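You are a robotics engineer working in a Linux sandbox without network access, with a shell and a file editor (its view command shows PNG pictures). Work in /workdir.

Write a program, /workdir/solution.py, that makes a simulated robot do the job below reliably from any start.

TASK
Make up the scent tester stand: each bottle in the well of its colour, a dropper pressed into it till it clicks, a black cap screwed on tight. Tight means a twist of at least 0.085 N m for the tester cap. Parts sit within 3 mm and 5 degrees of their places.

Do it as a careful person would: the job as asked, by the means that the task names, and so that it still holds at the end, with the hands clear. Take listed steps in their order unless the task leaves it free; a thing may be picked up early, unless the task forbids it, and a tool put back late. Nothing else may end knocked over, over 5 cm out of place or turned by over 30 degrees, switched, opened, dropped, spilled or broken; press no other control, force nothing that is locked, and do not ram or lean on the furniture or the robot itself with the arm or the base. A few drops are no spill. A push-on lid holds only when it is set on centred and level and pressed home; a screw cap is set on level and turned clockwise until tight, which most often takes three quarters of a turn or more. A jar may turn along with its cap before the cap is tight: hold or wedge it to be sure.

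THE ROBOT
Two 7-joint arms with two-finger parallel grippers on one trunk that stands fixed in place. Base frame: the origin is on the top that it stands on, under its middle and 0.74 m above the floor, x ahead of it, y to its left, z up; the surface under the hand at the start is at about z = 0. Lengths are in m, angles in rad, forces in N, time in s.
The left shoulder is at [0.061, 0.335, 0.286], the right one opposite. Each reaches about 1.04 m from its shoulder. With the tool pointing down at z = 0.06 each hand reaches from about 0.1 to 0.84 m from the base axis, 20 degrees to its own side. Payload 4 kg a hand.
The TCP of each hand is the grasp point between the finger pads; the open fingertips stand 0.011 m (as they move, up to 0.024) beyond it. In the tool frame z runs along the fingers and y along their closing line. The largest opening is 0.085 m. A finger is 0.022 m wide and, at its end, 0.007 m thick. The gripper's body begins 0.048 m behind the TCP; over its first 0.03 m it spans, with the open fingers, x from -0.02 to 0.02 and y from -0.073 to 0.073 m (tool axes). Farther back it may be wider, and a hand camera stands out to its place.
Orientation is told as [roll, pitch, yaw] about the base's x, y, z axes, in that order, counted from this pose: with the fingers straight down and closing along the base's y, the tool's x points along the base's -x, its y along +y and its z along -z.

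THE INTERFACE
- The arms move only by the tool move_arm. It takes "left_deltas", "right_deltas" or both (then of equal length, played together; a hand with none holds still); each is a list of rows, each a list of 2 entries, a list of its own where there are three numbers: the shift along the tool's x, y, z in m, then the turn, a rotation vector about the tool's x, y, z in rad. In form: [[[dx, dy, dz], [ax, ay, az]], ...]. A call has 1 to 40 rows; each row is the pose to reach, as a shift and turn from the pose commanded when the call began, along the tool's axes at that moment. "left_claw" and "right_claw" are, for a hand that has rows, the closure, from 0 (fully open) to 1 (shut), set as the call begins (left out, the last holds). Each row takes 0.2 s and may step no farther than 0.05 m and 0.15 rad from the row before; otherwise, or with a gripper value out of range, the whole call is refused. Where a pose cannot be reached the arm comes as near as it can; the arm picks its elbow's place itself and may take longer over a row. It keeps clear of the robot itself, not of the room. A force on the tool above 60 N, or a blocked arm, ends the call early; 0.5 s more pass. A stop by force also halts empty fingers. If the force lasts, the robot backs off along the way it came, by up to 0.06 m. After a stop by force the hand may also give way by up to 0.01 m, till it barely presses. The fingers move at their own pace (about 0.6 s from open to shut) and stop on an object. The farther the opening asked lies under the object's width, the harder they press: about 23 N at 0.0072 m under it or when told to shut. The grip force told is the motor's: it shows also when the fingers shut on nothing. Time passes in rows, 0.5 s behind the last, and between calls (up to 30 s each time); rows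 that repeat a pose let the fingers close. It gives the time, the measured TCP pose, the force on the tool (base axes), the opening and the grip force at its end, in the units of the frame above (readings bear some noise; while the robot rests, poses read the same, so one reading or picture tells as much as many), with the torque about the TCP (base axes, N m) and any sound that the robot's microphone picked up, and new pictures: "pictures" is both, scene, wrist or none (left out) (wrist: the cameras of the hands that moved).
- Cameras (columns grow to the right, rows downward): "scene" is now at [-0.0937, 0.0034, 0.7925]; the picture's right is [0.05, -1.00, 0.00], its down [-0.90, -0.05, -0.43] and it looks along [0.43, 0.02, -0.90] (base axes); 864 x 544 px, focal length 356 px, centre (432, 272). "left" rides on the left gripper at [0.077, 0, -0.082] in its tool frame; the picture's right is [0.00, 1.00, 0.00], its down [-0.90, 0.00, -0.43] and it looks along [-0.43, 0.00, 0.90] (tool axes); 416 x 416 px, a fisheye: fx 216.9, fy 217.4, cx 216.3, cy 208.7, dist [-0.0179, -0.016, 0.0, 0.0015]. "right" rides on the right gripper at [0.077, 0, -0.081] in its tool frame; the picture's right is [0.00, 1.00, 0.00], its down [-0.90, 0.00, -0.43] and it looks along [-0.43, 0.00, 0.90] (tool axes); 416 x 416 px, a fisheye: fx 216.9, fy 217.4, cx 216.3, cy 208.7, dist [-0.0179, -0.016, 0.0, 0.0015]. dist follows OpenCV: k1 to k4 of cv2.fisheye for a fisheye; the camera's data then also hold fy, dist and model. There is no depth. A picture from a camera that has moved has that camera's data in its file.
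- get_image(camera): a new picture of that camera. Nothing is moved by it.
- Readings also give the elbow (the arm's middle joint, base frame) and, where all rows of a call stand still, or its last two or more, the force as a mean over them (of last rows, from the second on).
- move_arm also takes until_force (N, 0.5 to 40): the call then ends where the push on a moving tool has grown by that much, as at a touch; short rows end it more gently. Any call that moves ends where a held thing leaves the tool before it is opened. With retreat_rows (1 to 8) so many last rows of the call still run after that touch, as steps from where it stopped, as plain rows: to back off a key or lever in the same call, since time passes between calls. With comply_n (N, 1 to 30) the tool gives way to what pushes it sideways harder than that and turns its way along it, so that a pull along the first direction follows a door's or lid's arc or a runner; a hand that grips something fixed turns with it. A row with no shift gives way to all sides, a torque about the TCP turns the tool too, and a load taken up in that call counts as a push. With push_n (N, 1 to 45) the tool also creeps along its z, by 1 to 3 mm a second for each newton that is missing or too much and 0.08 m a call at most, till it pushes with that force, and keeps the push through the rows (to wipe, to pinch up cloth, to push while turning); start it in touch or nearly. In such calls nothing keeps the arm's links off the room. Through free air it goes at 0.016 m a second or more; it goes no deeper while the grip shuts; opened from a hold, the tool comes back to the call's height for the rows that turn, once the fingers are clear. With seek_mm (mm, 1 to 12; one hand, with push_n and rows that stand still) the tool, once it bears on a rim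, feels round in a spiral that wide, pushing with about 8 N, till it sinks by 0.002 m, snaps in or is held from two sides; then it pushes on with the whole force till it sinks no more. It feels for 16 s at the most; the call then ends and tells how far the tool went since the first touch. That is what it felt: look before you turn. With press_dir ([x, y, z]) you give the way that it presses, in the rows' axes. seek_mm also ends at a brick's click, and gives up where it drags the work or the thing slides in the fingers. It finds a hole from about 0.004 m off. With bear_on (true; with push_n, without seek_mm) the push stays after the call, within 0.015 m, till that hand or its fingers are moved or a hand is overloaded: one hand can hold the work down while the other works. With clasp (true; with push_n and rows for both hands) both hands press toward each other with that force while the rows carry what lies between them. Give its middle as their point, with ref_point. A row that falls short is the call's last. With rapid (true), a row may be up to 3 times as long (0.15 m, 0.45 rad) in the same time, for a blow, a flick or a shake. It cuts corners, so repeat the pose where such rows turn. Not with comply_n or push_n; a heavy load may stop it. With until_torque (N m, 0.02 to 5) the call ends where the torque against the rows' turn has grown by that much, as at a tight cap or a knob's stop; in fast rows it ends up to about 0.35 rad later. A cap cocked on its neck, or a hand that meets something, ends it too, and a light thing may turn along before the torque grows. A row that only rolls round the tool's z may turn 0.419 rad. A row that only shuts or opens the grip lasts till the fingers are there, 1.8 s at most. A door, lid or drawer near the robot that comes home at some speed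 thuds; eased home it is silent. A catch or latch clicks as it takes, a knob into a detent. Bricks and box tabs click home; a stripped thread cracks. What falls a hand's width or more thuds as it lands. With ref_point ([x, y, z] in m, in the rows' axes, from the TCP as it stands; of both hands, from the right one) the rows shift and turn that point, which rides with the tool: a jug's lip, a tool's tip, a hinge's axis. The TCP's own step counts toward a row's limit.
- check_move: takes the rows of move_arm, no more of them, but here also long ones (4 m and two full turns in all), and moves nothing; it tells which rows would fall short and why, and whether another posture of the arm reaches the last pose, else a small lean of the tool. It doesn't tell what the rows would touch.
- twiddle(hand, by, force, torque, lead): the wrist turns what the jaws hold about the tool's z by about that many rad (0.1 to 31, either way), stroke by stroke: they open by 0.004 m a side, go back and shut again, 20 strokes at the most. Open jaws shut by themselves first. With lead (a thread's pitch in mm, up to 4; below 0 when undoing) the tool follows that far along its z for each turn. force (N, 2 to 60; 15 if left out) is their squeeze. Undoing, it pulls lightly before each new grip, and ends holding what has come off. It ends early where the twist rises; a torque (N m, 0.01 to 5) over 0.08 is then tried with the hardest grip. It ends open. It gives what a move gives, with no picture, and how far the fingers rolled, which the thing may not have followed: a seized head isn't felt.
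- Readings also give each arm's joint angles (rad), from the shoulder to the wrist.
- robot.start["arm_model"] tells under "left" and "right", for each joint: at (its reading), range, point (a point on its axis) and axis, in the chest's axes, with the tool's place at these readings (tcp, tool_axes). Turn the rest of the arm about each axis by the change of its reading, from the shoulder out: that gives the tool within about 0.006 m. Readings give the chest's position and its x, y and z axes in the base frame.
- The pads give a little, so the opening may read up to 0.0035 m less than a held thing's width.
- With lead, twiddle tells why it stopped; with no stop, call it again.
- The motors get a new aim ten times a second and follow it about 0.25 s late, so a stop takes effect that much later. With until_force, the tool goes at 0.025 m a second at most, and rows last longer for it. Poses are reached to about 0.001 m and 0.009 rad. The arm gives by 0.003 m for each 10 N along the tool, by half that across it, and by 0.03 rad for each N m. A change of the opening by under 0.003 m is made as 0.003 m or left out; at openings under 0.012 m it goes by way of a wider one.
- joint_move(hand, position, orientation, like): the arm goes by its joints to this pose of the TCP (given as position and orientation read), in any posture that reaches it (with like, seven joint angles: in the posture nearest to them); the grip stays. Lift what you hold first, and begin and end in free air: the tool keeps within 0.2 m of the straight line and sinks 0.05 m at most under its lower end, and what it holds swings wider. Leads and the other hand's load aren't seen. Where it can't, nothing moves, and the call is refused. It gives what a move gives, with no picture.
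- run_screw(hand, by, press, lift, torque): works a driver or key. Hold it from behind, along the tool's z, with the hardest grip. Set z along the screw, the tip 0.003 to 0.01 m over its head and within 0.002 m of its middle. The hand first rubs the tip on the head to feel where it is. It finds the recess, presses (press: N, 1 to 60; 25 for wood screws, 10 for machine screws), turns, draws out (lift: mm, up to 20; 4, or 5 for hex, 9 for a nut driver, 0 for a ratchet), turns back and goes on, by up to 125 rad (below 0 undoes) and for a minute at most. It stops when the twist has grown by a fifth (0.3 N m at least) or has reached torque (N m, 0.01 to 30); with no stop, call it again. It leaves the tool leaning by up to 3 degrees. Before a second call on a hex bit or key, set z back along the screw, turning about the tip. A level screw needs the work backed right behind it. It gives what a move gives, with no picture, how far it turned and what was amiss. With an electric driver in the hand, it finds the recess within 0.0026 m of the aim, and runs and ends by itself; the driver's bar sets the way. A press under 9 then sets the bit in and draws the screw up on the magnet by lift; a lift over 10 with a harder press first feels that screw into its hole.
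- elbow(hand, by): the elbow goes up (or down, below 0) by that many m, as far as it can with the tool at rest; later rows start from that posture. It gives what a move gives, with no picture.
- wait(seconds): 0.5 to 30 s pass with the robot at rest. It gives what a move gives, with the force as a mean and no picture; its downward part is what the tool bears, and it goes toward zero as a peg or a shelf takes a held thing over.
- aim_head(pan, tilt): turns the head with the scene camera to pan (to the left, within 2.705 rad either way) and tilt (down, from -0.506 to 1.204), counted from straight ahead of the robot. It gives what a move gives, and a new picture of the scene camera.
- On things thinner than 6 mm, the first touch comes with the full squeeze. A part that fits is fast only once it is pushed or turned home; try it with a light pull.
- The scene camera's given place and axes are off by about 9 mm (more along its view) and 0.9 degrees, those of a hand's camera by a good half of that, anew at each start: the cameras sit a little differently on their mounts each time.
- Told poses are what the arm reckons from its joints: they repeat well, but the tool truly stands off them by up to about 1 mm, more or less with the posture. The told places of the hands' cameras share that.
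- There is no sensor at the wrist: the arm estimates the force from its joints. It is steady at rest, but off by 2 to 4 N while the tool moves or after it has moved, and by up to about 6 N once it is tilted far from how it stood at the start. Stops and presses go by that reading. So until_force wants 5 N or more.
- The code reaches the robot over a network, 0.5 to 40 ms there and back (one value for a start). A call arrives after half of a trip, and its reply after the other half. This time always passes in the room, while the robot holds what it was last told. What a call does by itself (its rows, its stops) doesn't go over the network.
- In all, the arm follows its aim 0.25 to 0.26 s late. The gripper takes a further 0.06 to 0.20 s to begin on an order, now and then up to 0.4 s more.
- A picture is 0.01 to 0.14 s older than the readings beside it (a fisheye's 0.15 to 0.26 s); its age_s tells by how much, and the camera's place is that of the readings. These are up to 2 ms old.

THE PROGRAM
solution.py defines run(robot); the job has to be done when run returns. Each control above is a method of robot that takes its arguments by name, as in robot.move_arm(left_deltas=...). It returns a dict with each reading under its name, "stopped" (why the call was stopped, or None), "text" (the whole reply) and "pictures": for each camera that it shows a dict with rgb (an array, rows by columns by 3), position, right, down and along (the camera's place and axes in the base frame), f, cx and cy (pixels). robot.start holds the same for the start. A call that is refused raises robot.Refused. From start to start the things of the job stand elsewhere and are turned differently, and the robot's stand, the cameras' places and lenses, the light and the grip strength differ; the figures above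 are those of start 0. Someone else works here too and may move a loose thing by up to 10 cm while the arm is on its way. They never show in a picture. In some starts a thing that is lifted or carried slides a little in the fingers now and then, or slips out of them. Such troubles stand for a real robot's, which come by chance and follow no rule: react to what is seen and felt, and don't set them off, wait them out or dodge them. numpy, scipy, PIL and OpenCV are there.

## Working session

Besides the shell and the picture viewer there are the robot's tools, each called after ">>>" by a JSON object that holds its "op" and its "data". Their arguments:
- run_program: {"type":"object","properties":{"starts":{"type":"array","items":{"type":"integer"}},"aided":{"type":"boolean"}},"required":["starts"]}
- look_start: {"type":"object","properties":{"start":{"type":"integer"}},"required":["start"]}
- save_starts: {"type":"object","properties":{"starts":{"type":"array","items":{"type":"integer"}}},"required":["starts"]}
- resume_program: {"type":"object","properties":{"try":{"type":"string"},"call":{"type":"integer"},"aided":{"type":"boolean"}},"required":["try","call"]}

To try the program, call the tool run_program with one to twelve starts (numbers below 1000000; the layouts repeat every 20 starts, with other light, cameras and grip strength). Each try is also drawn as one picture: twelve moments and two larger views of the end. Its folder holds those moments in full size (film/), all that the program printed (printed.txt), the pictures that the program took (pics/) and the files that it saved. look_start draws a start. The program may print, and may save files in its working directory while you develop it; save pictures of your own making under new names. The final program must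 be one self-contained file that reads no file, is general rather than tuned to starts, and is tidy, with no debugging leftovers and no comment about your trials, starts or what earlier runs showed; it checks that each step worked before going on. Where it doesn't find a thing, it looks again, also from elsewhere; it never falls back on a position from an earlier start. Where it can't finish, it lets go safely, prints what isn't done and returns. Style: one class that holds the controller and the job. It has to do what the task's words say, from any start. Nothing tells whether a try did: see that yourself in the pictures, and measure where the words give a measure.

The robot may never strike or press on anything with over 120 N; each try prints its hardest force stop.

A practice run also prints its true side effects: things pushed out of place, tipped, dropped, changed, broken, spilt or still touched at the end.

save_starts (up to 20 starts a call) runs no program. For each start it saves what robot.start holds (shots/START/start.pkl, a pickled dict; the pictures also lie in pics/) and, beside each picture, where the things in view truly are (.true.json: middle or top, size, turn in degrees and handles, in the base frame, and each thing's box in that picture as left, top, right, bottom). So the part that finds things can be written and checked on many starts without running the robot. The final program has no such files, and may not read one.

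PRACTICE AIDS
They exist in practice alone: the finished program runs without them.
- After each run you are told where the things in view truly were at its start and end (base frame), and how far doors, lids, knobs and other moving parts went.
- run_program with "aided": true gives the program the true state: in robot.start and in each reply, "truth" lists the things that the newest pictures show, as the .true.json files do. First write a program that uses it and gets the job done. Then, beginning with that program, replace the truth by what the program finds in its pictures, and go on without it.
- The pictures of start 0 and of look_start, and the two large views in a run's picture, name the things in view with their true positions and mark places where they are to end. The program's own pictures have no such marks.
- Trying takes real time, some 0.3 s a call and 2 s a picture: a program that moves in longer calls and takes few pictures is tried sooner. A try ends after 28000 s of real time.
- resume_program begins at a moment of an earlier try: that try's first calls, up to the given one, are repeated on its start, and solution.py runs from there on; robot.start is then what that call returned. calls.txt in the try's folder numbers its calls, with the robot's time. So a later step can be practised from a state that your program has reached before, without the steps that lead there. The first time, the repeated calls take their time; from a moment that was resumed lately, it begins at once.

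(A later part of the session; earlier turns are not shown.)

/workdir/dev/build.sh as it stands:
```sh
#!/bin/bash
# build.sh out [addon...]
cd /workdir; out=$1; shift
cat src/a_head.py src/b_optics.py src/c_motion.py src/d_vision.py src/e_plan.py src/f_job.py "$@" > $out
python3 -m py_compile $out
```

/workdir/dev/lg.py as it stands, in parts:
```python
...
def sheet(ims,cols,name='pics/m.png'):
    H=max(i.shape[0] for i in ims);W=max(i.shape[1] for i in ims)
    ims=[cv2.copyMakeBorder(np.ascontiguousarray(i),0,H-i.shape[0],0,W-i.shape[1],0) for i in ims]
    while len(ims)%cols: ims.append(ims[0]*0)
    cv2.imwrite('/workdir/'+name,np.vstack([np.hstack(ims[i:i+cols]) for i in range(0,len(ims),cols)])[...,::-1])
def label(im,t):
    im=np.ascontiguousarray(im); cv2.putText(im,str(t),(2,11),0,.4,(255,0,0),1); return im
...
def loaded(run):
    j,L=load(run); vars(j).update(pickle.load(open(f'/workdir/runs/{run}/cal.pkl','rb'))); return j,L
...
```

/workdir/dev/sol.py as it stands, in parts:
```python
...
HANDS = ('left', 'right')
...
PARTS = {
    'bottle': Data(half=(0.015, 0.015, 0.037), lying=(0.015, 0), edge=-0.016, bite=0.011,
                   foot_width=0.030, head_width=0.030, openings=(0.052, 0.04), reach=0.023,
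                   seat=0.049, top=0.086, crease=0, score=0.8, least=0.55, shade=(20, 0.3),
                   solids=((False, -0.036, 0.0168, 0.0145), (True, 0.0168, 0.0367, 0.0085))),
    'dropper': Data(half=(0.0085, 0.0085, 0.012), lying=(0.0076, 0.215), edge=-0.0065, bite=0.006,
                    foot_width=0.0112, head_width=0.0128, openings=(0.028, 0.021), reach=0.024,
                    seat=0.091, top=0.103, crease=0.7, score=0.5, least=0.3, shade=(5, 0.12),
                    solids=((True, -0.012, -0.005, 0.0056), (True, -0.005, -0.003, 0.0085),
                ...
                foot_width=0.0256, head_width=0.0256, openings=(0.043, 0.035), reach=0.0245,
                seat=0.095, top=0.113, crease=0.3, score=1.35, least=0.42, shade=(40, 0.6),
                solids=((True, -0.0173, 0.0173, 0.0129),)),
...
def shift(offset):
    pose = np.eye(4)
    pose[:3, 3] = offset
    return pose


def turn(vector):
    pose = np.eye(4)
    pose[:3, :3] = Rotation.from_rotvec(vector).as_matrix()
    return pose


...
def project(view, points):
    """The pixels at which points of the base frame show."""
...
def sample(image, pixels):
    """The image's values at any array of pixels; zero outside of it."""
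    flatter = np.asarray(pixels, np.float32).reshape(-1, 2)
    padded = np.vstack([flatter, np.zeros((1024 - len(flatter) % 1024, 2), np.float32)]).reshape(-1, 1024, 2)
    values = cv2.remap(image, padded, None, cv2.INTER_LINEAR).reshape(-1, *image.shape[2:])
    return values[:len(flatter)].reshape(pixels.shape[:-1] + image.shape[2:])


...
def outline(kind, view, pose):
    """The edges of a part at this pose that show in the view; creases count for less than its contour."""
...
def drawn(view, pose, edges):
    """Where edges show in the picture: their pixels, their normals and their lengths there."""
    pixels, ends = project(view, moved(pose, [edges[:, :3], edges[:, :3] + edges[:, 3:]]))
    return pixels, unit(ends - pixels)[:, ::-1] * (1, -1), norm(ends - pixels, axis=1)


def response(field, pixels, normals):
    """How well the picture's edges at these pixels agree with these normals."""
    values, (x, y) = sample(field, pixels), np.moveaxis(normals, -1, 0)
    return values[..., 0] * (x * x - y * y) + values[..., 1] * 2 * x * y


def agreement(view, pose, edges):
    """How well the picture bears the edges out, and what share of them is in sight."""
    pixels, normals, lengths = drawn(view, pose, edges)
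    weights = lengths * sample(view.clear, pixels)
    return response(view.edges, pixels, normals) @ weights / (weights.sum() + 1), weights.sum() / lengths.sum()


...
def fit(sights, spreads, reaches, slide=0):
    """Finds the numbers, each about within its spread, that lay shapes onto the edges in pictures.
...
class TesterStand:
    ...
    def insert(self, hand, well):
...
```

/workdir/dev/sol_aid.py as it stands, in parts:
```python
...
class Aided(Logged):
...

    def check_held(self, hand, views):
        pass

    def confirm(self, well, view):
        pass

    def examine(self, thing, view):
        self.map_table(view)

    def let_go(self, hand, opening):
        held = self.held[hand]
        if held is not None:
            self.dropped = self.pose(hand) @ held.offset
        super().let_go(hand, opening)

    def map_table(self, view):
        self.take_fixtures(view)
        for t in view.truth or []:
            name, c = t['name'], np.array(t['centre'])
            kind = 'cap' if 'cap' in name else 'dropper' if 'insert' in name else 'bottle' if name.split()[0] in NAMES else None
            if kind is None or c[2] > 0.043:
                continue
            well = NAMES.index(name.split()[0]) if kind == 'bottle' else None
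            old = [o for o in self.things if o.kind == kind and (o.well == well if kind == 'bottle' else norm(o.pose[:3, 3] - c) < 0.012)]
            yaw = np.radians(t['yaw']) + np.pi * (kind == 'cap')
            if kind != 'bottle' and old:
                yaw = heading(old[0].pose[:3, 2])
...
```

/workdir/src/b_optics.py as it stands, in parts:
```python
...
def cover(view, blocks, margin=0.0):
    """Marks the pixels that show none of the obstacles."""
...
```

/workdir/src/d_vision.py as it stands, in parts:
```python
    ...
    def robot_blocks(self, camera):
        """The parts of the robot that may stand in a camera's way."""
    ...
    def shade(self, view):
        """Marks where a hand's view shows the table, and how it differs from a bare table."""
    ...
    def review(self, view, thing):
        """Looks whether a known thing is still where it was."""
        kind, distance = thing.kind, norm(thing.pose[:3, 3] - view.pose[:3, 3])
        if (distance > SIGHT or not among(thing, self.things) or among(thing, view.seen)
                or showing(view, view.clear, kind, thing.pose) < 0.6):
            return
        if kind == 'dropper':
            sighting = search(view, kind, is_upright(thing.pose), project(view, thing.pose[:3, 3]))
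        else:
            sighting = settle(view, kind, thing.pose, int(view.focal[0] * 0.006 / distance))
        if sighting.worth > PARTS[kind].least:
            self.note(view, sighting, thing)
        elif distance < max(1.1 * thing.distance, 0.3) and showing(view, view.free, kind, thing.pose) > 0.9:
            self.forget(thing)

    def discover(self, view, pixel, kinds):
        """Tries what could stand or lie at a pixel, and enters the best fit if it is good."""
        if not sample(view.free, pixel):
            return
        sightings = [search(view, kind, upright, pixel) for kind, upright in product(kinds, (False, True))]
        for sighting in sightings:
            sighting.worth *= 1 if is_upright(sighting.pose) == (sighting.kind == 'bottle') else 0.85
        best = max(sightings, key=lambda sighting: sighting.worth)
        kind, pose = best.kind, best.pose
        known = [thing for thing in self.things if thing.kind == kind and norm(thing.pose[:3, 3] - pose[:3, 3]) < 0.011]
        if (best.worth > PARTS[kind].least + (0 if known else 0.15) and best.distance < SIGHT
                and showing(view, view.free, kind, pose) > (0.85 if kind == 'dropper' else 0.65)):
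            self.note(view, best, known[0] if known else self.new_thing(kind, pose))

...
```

View /workdir/pics/m.png

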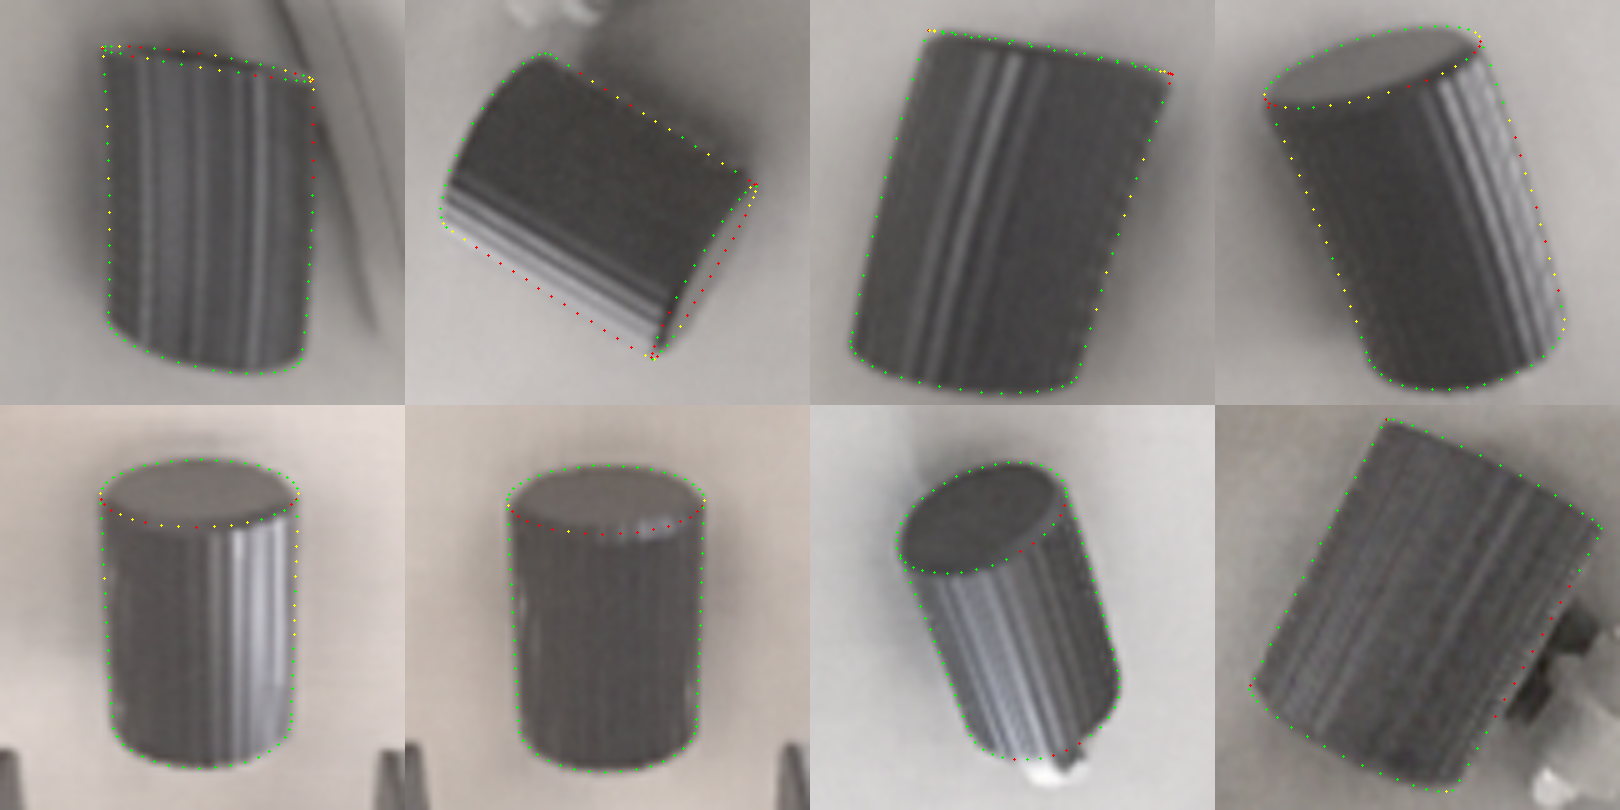

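```bash
cd /workdir; python3 - <<'E'
s=open('src/a_head.py').read()
s=s.replace("least=0.55,","least=(0.55, 0.7),").replace("least=0.3,","least=(0.3, 0.48),").replace("least=0.42,","least=(0.33, 0.58),")
open('src/a_head.py','w').write(s)
s=open('src/d_vision.py').read()
s=s.replace("if sighting.worth > PARTS[kind].least:","if sighting.worth > PARTS[kind].least[0]:").replace("PARTS[kind].least + (0 if known else 0.15)","PARTS[kind].least[0 if known else 1]")
s+='''
    def check_held(self, hand, views):
        """Finds how the thing sits between the fingers; gives its pose as the last view shows it."""
        held, tool = self.held[hand], self.pose(hand)

        def place(view):
            return lambda numbers: (shift(numbers[3:] * (view.camera != hand)) @ tool
                                    @ shift(held.offset[:3, 3] + (numbers[0], 0, numbers[1]))
                                    @ turn(numbers[2] * Y) @ shift(-held.offset[:3, 3]) @ held.offset)

        spreads = np.array((0.002, 0.004, 0.08, 0.001, 0.001, 0.001))
        tried = np.array(list(product(np.arange(-4, 5) * 0.001, np.arange(-5, 6) * 0.0015, (-0.15, 0, 0.15), [0], [0], [0])))
        scores = -0.01 * ((tried / spreads) ** 2).sum(1)
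        for view in views:
            edges = outline(held.kind, view, tool @ held.offset)
            for index, numbers in enumerate(tried):
                pixels, normals, lengths = drawn(view, place(view)(numbers), edges)
                scores[index] += response(view.soft, pixels, normals) @ lengths / lengths.sum()
        start = tried[scores.argmax()]
        numbers = start + fit([(view, held.kind, lambda numbers, view=view: place(view)(start + numbers))
                               for view in views], spreads / 2, (2.5, 1.5, 1))
        poses = [place(view)(numbers) for view in views]
        self.debug = numbers, [agreement(view, pose, outline(held.kind, view, pose)) for view, pose in zip(views, poses)]
        held.offset = inv(tool) @ poses[0]
        return poses[-1]
'''
open('src/d_vision.py','w').write(s)
E
dev/build.sh dev/sol.py; cd dev; cat > t_held.py <<'E'
from t_cal import *
ims=[]
for r in sys.argv[1:]:
    j,L=loaded(r)
    for i,e in enumerate(L):
        hs=[h for h in HANDS if e['held'][h]]
        if not hs: continue
        h=hs[0]; I=[i]
        if e['camera']!=h: I=[i-1,i]
        V=[j.shade(view(j,L[k])) for k in I]; held=j.held[h]; want=j.pose(h)@held.offset; t=time.time()
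        near=min(e['truth'],key=lambda t:norm(np.array(t['centre'])-want[:3,3])); err=j.pose(h)[:3,:3].T@(near['centre']-want[:3,3])*1e3
        pose=j.check_held(h,V); n,ag=j.debug
        print(r[9:],I,held.kind,e['tag'],'true',err.round(1),'fit',(n*(1e3,1e3,57,1e3,1e3,1e3)).round(1)[:3*len(I)],np.array(ag).ravel())
        if held.kind!='bottle':
            v=V[-1]; u=project(v,pose[:3,3]); R=40
            im=cv2.resize(cv2.getRectSubPix(np.uint8(255*(v.rgb/255)**.7),(2*R+1,2*R+1),tuple(map(float,u))),(243,243),interpolation=cv2.INTER_CUBIC)
            px=drawn(v,pose,outline(held.kind,v,pose))[0]
            for p,c in zip((px-u)*3+121,sample(v.clear,px)): im[int(p[1])%243,int(p[0])%243]=(0,255,0) if c>.5 else (255,0,0)
            ims.append(label(im,i))
sheet(ims,7)
E
python3 t_held.py 011_start0 011_start1 | cut -c1-150
```

```text
0 [16] bottle pick true [-0.1  0.  -0.8] fit [-0.4 -0.4  0.3] [0.72 0.88]
0 [17] bottle line_up true [-0.1  0.2 -0. ] fit [-0.9  0.2  0.1] [0.58 0.89]
0 [18] bottle line_up true [ 0.2  0.1 -1. ] fit [-0.8 -0.4 -1.1] [0.59 0.88]
0 [22] bottle pick true [-0.2 -0.2 -0.1] fit [-1.2  0.1  0.5] [0.75 0.88]
0 [23] bottle line_up true [-0.4  0.1 -0.2] fit [-1.6 -0.3 -1.1] [0.77 0.88]
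0 [24] bottle line_up true [-0.3 -0.1  0.7] fit [-2.   0.3 -0.9] [0.73 0.89]
0 [28] bottle pick true [-0.9 -0.2  1. ] fit [-1.   0.1 -0.1] [0.77 0.87]
0 [29] bottle line_up true [-0.6  0.1  0.9] fit [-1.4  0.9  0.8] [0.58 0.89]
0 [30] bottle line_up true [-0.9  0.8  1.2] fit [-0.9  0.  -0.2] [0.62 0.87]
0 [34] bottle pick true [ 0.5 -0.   0.4] fit [-0.1 -0.4  0.2] [0.61 0.86]
0 [35] bottle line_up true [0.3 0.6 0.1] fit [-1.   0.5  0.6] [0.58 0.88]
0 [36] bottle line_up true [ 0.2  0.2 -0. ] fit [-0.4  0.1 -0.2] [0.46 0.87]
0 [40] bottle pick true [ 0.2 -0.1 -0.7] fit [-0.3 -1.2  0.5] [0.76 0.88]
0 [41] bottle line_up true [1.1 0.5 1.6] fit [-0.9  2.4 -1.9] [0.7  0.89]
0 [42] bottle line_up true [ 0.8 -0.2  2.2] fit [-1.5  3.3 -1.9] [0.65 0.9 ]
0 [46] dropper pick true [ 2.1 -0.3 -0.2] fit [0.  2.  2.6] [0.55 0.83]
0 [47] dropper hand_over true [ 1.8  0.1 -0.9] fit [ 1.2 -0.1  1.8] [0.55 0.8 ]
0 [47, 48] dropper hand_over true [ 1.8  0.1 -0.9] fit [ 1.9 -1.   1.9 -0.6 -0.4  0.1] [0.55 0.79 0.83 0.46]
0 [49] dropper hand_over true [-0.7  0.2 -0.7] fit [-1.2 -1.7 -0.8] [0.45 0.73]
0 [49, 50] dropper hand_over true [-0.7  0.2 -0.7] fit [-0.8 -2.1 -0.5  0.2  0.1 -0. ] [0.44 0.72 0.39 0.29]
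0 [51] dropper line_up true [-1.3  0.1 -0. ] fit [-0.4 -1.6 -0.9] [0.55 0.68]
0 [52] dropper line_up true [-0.9 -0.3  0.1] fit [-0.3 -1.7 -1.1] [0.52 0.68]
0 [56] dropper pick true [ 0.3 -0.  -0.6] fit [-1.1  0.7  2.3] [0.67 0.78]
0 [57] dropper hand_over true [-0.   0.7 -1.8] fit [-0.8 -0.3  1.5] [0.6  0.76]
0 [57, 58] dropper hand_over true [-0.   0.7 -1.8] fit [ 0.  -1.4  2.2 -0.7 -0.4  0.1] [0.62 0.76 0.89 0.41]
0 [59] dropper hand_over true [ 0.3 -0.7  0.5] fit [-1.9  1.3 -0.5] [0.48 0.78]
0 [59, 60] dropper hand_over true [ 0.4 -0.7  0.5] fit [-0.2 -0.4  0.1  0.4  0.3 -0.1] [0.47 0.76 0.51 0.38]
0 [61] dropper line_up true [-0.1 -0.4  0. ] fit [-0.8 -0.1 -0.9] [0.56 0.75]
0 [62] dropper line_up true [ 0.  -0.   0.6] fit [ 0.6 -1.7 -0.9] [0.44 0.73]
0 [94] cap pick true [-0.1 -0.3 -0.7] fit [-0.8  0.   2.1] [1.14 0.74]
0 [95] cap hand_over true [0.3 0.3 0.4] fit [-0.7 -0.3  2.2] [1.26 0.74]
0 [95, 96] cap hand_over true [0.4 0.3 0.4] fit [-0.8  0.1  1.6 -0.3  0.  -0.2] [1.24 0.74 1.28 0.65]
0 [97] cap hand_over true [-0.9 -0.4 -0.5] fit [-1.   1.5 -0.7] [0.93 0.79]
0 [97, 98] cap hand_over true [-0.9 -0.4 -0.5] fit [-0.5  0.8 -1.1  0.2 -0.4  0.1] [0.93 0.78 1.53 0.57]
0 [99] cap line_up true [ 0.3 -0.2 -0.5] fit [-0.7  1.  -0.8] [1.   0.77]
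0 [100] cap line_up true [ 0.3  0.  -0.8] fit [-0.9  1.1 -0.8] [0.95 0.78]
0 [104] cap pick true [0.7 0.4 0.5] fit [-0.4 -0.8  7.2] [1.34 0.75]
0 [105] cap hand_over true [ 0.3  0.3 -1.3] fit [-0.7 -0.8  0.6] [1.36 0.69]
0 [105, 106] cap hand_over true [ 0.3  0.3 -1.3] fit [-0.6 -0.9 -0.2 -0.6 -0.3  0.2] [1.34 0.69 0.95 0.67]
0 [107] cap hand_over true [-0.8  0.   0. ] fit [-2.8  2.1  1.6] [0.66 0.79]
0 [107, 108] cap hand_over true [-0.8 -0.  -0. ] fit [-1.1  0.4 -1.1  0.5  0.1  0. ] [0.62 0.76 1.43 0.59]
0 [109] cap line_up true [-1.4  0.1 -0.5] fit [-2.3  1.6 -1.5] [0.92 0.78]
0 [110] cap line_up true [-1.6 -0.1  0.1] fit [-2.1  1.5 -0.9] [0.89 0.77]
1 [16] bottle pick true [ 0.9 -0.4  0.3] fit [ 0.4 -0.2  0.7] [0.69 0.87]
1 [17] bottle line_up true [ 0.4 -0.3 -0.3] fit [-0.2 -0.3 -1. ] [0.63 0.87]
1 [18] bottle line_up true [ 0.5 -0.7  0.3] fit [ 0.  -0.6 -0.9] [0.67 0.87]
1 [22] bottle pick true [-0.6  0.  -1. ] fit [-0.5 -1.2  0.1] [0.69 0.86]
1 [23] bottle line_up true [-0.2 -0.   3.2] fit [-0.6  1.8 -1.6] [0.6  0.88]
1 [24] bottle line_up true [-0.3  0.2  3. ] fit [-1.2  3.3 -0.5] [0.61 0.89]
1 [28] bottle pick true [-0.1  0.2  0. ] fit [-0.2 -1.5  0.6] [0.68 0.87]
1 [29] bottle line_up true [-0.  -0.3  0.1] fit [-0.5 -1.1  0.6] [0.68 0.87]
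1 [30] bottle line_up true [ 0.3  0.1 -0.2] fit [-1.1 -1.1 -1.1] [0.61 0.88]
1 [34] bottle pick true [-0.1 -0.   0.1] fit [ 0.3 -0.7  0.1] [0.69 0.85]
1 [35] bottle line_up true [ 0.2 -0.2 -0.4] fit [ 0.3 -0.6 -0. ] [0.66 0.86]
1 [36] bottle line_up true [ 0.8  0.1 -0.1] fit [ 0.2 -0.3 -0. ] [0.59 0.86]
1 [40] bottle pick true [-0.3 -0.4 -0.3] fit [0. 0. 0.] [0. 0.]
1 [41] bottle line_up true [-0.5 -0.2  2.2] fit [-1.3  2.6 -1.6] [0.71 0.89]
1 [42] bottle line_up true [-0.6 -0.   2.3] fit [-1.5  3.  -1.3] [0.69 0.89]
1 [52] dropper pick true [15.1  3.3 -1.2] fit [-2.2 -4.4  0.1] [0.22 0.83]
```

View /workdir/pics/m.png

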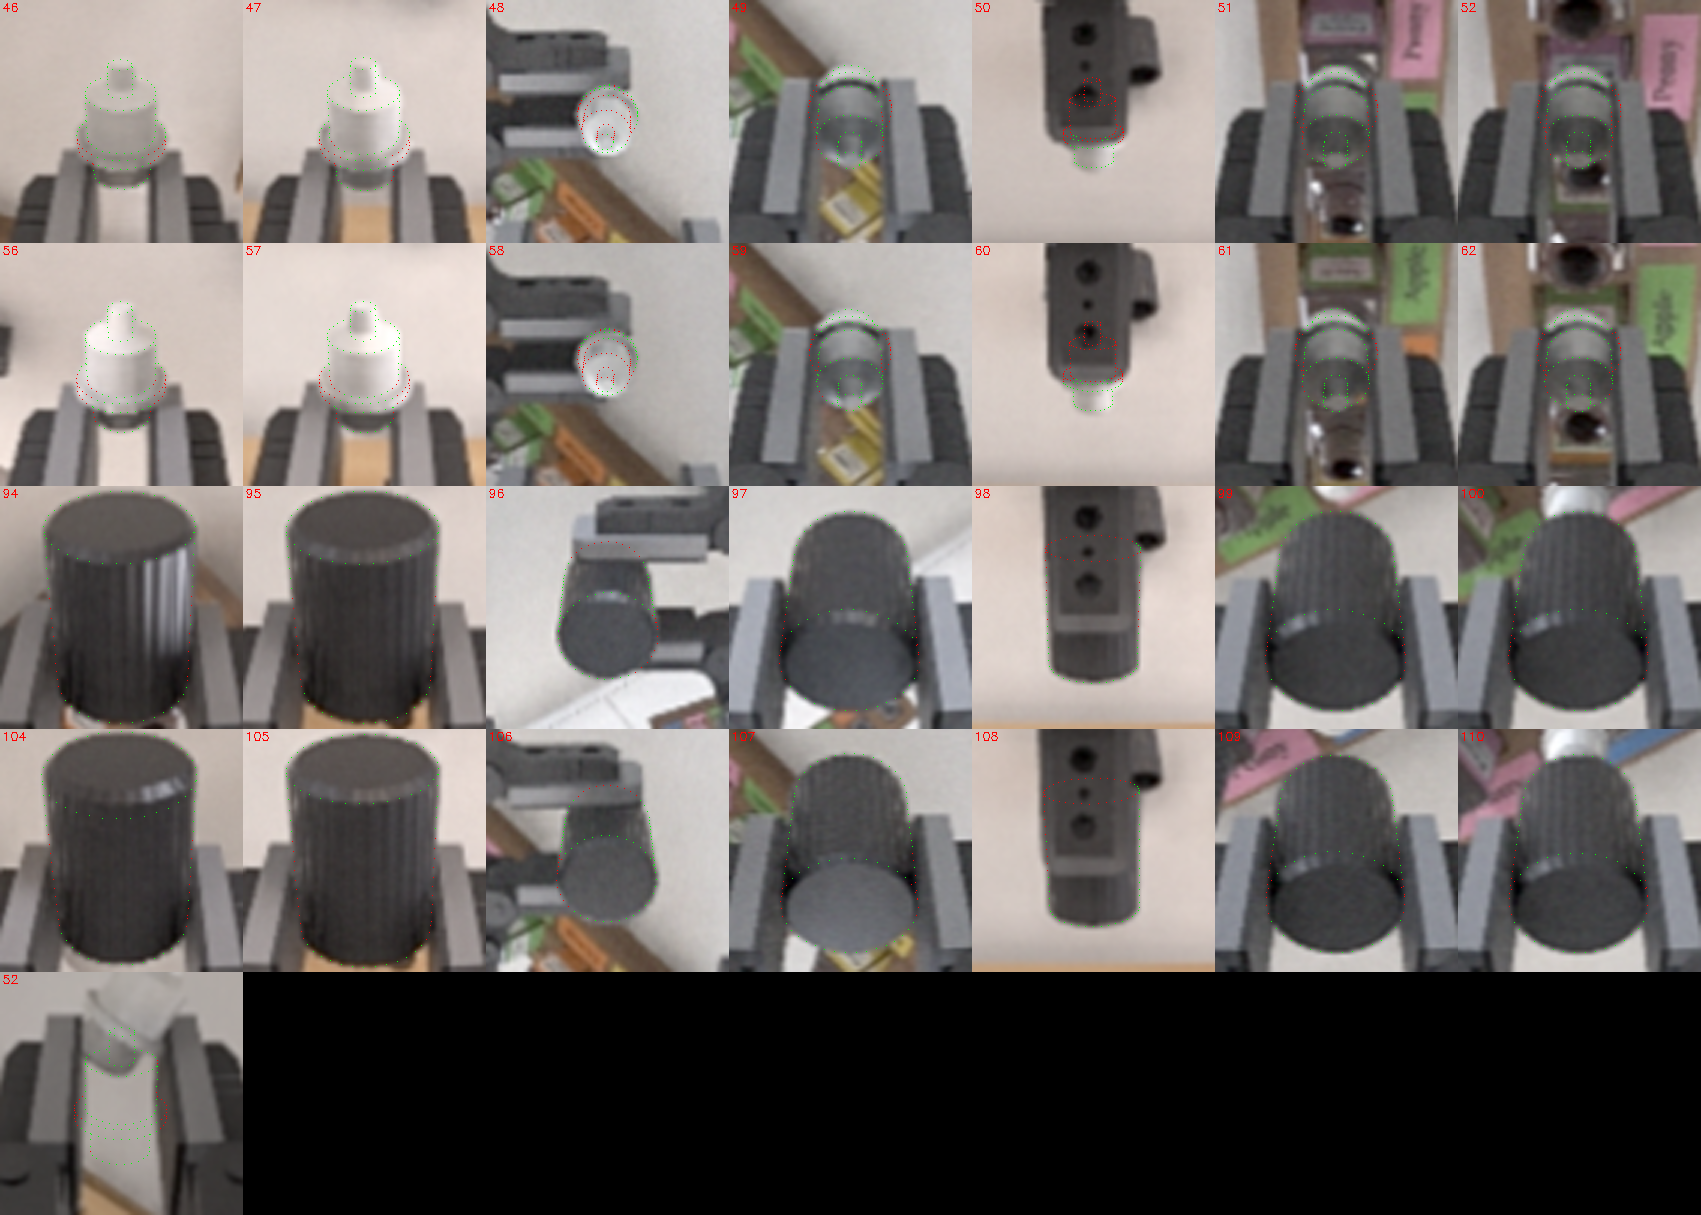

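```bash
cd /workdir/dev; cat > /tmp/x.py <<'E'
import sys; sys.path.insert(0,'/workdir/dev')
from lg import *
j,L=loaded('011_start1'); ims=[]
for i in (39,40):
    v=j.shade(view(j,L[i])); print(v.pose[:3,3],[ (k,cover(v,[b]).mean().round(2),b[9:].round(2)) for k,b in enumerate(j.robot_blocks(v.camera)) if cover(v,[b]).mean()<.7])
    ims+=[v.rgb,np.uint8(v.rgb*(.4+.6*v.clear[...,None]))]
sheet(ims,4)
E
python3 /tmp/x.py
```

```text
[0.08457844 0.14001256 0.16604359] []
[0.08491102 0.13967434 0.23802648] []
```

View /workdir/pics/m.png

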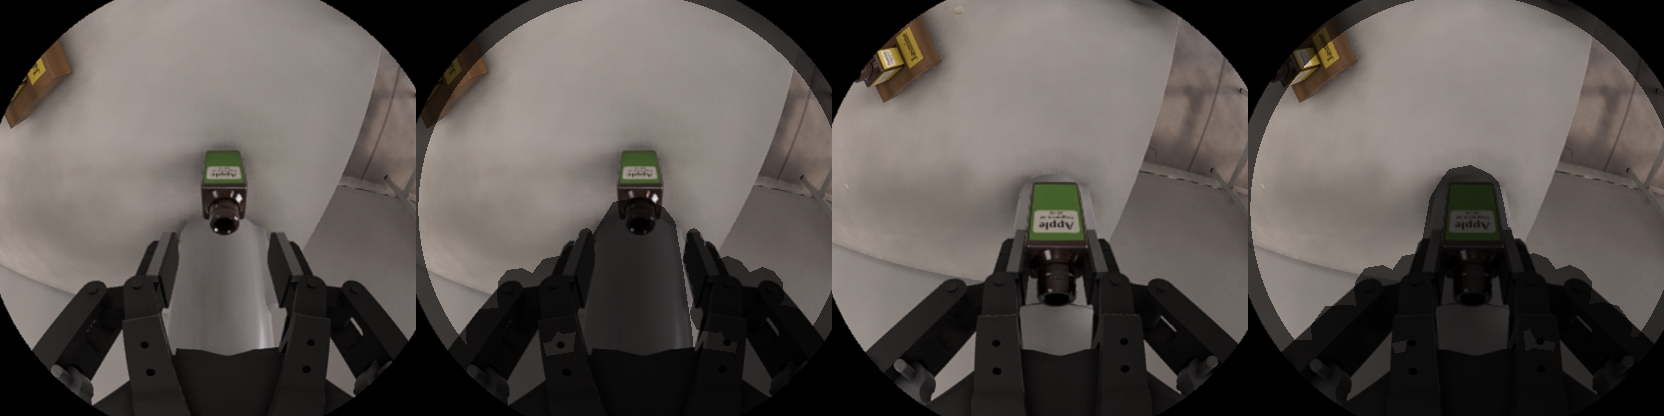

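```bash
cd /workdir && wc -l src/*.py dev/*.py && cat dev/build.sh && cat src/a_head.py
```

```text
   202 src/a_head.py
   371 src/b_optics.py
   264 src/c_motion.py
   302 src/d_vision.py
   195 src/e_plan.py
   236 src/f_job.py
    71 dev/aid.py
    44 dev/base.py
    30 dev/base2.py
    65 dev/cal.py
    33 dev/cam.py
    15 dev/crops.py
    27 dev/e1.py
    31 dev/e2.py
    36 dev/e3.py
    55 dev/e4.py
    44 dev/e5.py
    17 dev/e6.py
    21 dev/e7.py
    72 dev/fake.py
    28 dev/kin.py
    25 dev/lay.py
    24 dev/lg.py
    85 dev/log.py
    16 dev/mont.py
     8 dev/ov.py
  1570 dev/sol.py
  1186 dev/sol_aid.py
     4 dev/t_cache.py
    26 dev/t_cal.py
    10 dev/t_card.py
    37 dev/t_clue.py
    19 dev/t_crumb.py
    10 dev/t_crumb2.py
    36 dev/t_dims.py
    10 dev/t_edge.py
    19 dev/t_fing.py
    20 dev/t_held.py
    34 dev/t_map.py
     8 dev/t_one.py
    12 dev/t_one2.py
    54 dev/t_photo.py
    19 dev/t_prep.py
    14 dev/t_room.py
    40 dev/t_seed.py
    23 dev/t_seed2.py
    13 dev/t_seed3.py
    18 dev/t_show.py
    19 dev/t_true.py
     6 dev/t_true2.py
  5524 total
#!/bin/bash
# build.sh out [addon...]
cd /workdir; out=$1; shift
cat src/a_head.py src/b_optics.py src/c_motion.py src/d_vision.py src/e_plan.py src/f_job.py "$@" > $out
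python3 -m py_compile $out
"""Makes up the scent tester stand: bottles into their wells, then droppers, then caps.

Upright bottles are carried by one hand. A part that lies on its side is taken across its
foot by one hand and passed to the other, which holds it along its axis and sets it in from
above. Poses are 4 x 4 matrices; a part's own z points from its foot to its head.
"""
from functools import cache
from itertools import product
from types import SimpleNamespace as Data

import cv2
import numpy as np
from numpy.linalg import inv, norm
from scipy.spatial.transform import Rotation

X, Y, Z = np.eye(3)
HANDS = ('left', 'right')
OTHER = {'left': 'right', 'right': 'left'}
SIDE = {'left': 1, 'right': -1}
DOWN = np.diag([-1., 1., -1., 1.])
ACROSS = np.array([[0, 0, 1, 0], [0, -1, 0, 0], [1, 0, 0, 0], [0, 0, 0, 1.]])
ALONG = np.array([[0, 1, 0, 0], [1, 0, 0, 0], [0, 0, -1, 0], [0, 0, 0, 1.]])
STILL = [[0, 0, 0], [0, 0, 0]]
WIDEST = 0.085
TRAVEL_HEIGHT = 0.18
TRAVEL_FLOOR = 0.11
SWIVELS = np.array([0, -0.3, 0.3, -0.6, 0.6, -0.9, 0.9])
JOINT_LIMITS = np.array([2.9, 2.1, 2.6, 2.49, 2.6, 1.97, 2.85])
CAP_TORQUE = 0.13
SIGHT = 0.42

TABLE = (0.85, 1.22)
CARD = Data(width=0.42, height=0.3, lean=0.6, setback=0.23)
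WELLS = [(0.056 * index, 0.005) for index in range(-2, 3)]
TAGS = [(x, -0.026) for x, _ in WELLS]
STAND = Data(half=(0.148, 0.04, 0.015), tags=TAGS)
BOARD = Data(half=(0.115, 0.018, 0.007), tags=[])

# solids: (round, from, to, half width) along the axis.  lying: height and droop of the axis.
# edge, bite: where the giver's pad ends along the axis and how far it reaches past the axis.
# reach: the part's middle along the taker's tool.  seat: its middle when set in.  top: its top.
PARTS = {
    'bottle': Data(half=(0.015, 0.015, 0.037), lying=(0.015, 0), edge=-0.016, bite=0.011,
                   foot_width=0.030, head_width=0.030, openings=(0.052, 0.04), reach=0.023,
                   seat=0.049, top=0.086, crease=0, score=0.8, least=(0.55, 0.7), shade=(20, 0.3),
                   solids=((False, -0.036, 0.0168, 0.0145), (True, 0.0168, 0.0367, 0.0085))),
    'dropper': Data(half=(0.0085, 0.0085, 0.012), lying=(0.0076, 0.215), edge=-0.0065, bite=0.006,
                    foot_width=0.0112, head_width=0.0128, openings=(0.028, 0.021), reach=0.024,
                    seat=0.091, top=0.103, crease=0.7, score=0.5, least=(0.3, 0.48), shade=(5, 0.12),
                    solids=((True, -0.012, -0.005, 0.0056), (True, -0.005, -0.003, 0.0085),
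                            (True, -0.003, 0.0063, 0.0065), (True, 0.0063, 0.012, 0.00225))),
    'cap': Data(half=(0.013, 0.013, 0.0175), lying=(0.013, 0), edge=-0.003, bite=0.0095,
                foot_width=0.0256, head_width=0.0256, openings=(0.043, 0.035), reach=0.0245,
                seat=0.095, top=0.113, crease=0.3, score=1.35, least=(0.33, 0.58), shade=(40, 0.6),
                solids=((True, -0.0173, 0.0173, 0.0129),)),
}
KINDS = tuple(PARTS)
LABEL = Data(bore=0.0058, fields=((0.0129, -0.033, 0.0132), (0.0113, -0.0082, 0.0085)))


def shift(offset):
    pose = np.eye(4)
    pose[:3, 3] = offset
    return pose


def turn(vector):
    pose = np.eye(4)
    pose[:3, :3] = Rotation.from_rotvec(vector).as_matrix()
    return pose


def nudge(numbers):
    """The pose that a shift and a rotation vector lead to."""
    return shift(numbers[:3]) @ turn(numbers[3:6])


def flat(x, y, yaw, z=0.0):
    return shift([x, y, z]) @ turn(yaw * Z)


def slid(pose, numbers):
    """A pose shifted over the table and turned on the spot."""
    return shift(pose[:3, 3]) @ flat(*numbers) @ shift(-pose[:3, 3]) @ pose


def moved(pose, points):
    return np.asarray(points) @ pose[:3, :3].T + pose[:3, 3]


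def unit(vectors):
    return vectors / (norm(vectors, axis=-1, keepdims=True) + 1e-12)


def among(thing, things):
    return any(thing is other for other in things)


def heading(vector):
    return np.arctan2(vector[1], vector[0])


def wrapped(angle):
    return (angle + np.pi) % (2 * np.pi) - np.pi


def between(start, end):
    """The shift and the rotation vector that lead from one pose to another, in its axes."""
    step = inv(start) @ end
    return step[:3, 3], Rotation.from_matrix(step[:3, :3]).as_rotvec()


def zyz(matrices):
    return np.stack([np.arctan2(matrices[..., 1, 2], matrices[..., 0, 2]),
                     np.arccos(np.clip(matrices[..., 2, 2], -1, 1)),
                     np.arctan2(matrices[..., 2, 1], -matrices[..., 2, 0])], -1)


def lying_pose(kind, x, y, yaw):
    """A part on its side with its head toward yaw; its own x points down."""
    height, droop = PARTS[kind].lying
    return flat(x, y, yaw, height) @ turn((np.pi / 2 + droop) * Y)


def upright_pose(kind, x, y, yaw):
    return flat(x, y, yaw, PARTS[kind].half[2])


def is_upright(pose):
    return abs(pose[2, 2]) > 0.7


def approach(goal, height):
    """The poses by which a goal is approached: at travelling height, just above it, and itself."""
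    return [shift(max(TRAVEL_HEIGHT - goal[2, 3], height) * Z) @ goal, shift(height * Z) @ goal, goal]


def block(pose, half, radius=0.0):
    """An obstacle: a box, grown by a radius, as one row of numbers."""
    return np.r_[pose[:3, :3].ravel(), pose[:3, 3], half, radius]


def ball_blocks(balls):
    return [block(shift(ball[:3]), (0, 0, 0), ball[3]) for ball in balls]


def gaps(balls, blocks):
    """The distance from each ball (x, y, z, radius) to the nearest obstacle."""
    blocks = np.asarray(blocks)
    axes = blocks[:, :9].reshape(-1, 3, 3)
    local = balls[..., :3] @ np.hstack(axes) - np.einsum('mi,mij->mj', blocks[:, 9:12], axes).ravel()
    beyond = np.abs(local.reshape(*balls.shape[:-1], -1, 3)) - blocks[:, 12:15]
    distance = norm(np.maximum(beyond, 0), axis=-1) + np.minimum(beyond.max(-1), 0)
    return (distance - blocks[:, 15]).min(-1) - balls[..., 3]


def placed(poses, balls):
    """Balls given in a tool's frame, at each of the tool's poses."""
    poses = np.asarray(poses)
    centres = np.einsum('nij,mj->nmi', poses[:, :3, :3], balls[:, :3]) + poses[:, None, :3, 3]
    return np.dstack([centres, np.tile(balls[:, 3], (len(poses), 1))])


def tip_reach(opening):
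    """How far the fingertips stand beyond the TCP."""
    return np.sqrt(0.05715 ** 2 - (0.0372 - (WIDEST - opening) / 2) ** 2) - 0.0324


def finger_balls(opening):
    tip, half = tip_reach(opening), opening / 2
    balls = [(x, half + 0.0035, tip - back, 0.0036)
             for x, back in product((-0.008, 0, 0.008), (0.003, 0.011))]
    balls += [(x, half + 0.006, tip - back, 0.0065) for x, back in product((-0.005, 0.005), (0.02, 0.03))]
    return np.array(balls + [(x, -y, z, r) for x, y, z, r in balls])


def body_balls(opening):
    """The finger links, the gripper's body and what is mounted on it."""
    tip, half = tip_reach(opening), opening / 2
    balls = [(x, half + out, tip - back, 0.011)
             for x, (out, back) in product((-0.009, 0.009), ((0.008, 0.042), (0.021, 0.051)))]
    balls += [(0, half / 2 + 0.038, tip - 0.072, 0.016), (0, 0.054, tip - 0.092, 0.016),
              (0, 0.018, -0.08, 0.03), (0.056, 0.024, -0.165, 0.03)]
    balls += [(x, -y, z, r) for x, y, z, r in balls]
    balls += [(0, 0, -back, 0.044) for back in (0.115, 0.15, 0.19, 0.23, 0.27)]
    return np.array(balls + [(0.08, 0, -0.092, 0.026), (0.05, 0, -0.11, 0.025), (-0.04, 0, -0.125, 0.02)])


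def hand_balls(opening, held=None):
    balls = np.vstack([finger_balls(opening), body_balls(opening)])
    if held is None:
        return balls
    wide, _, long = PARTS[held.kind].half
    ends = moved(held.offset, [(wide - long) * Z, (long - wide) * Z])
    return np.vstack([balls, np.c_[ends, [1.2 * wide] * 2]])


def lowest_tip(pose, opening):
    corners = [(x, side * (width / 2 + 0.007), tip_reach(width))
               for x, side, width in product((-0.011, 0.011), (-1, 1), opening)]
    return moved(pose, corners)[:, 2].min()
```

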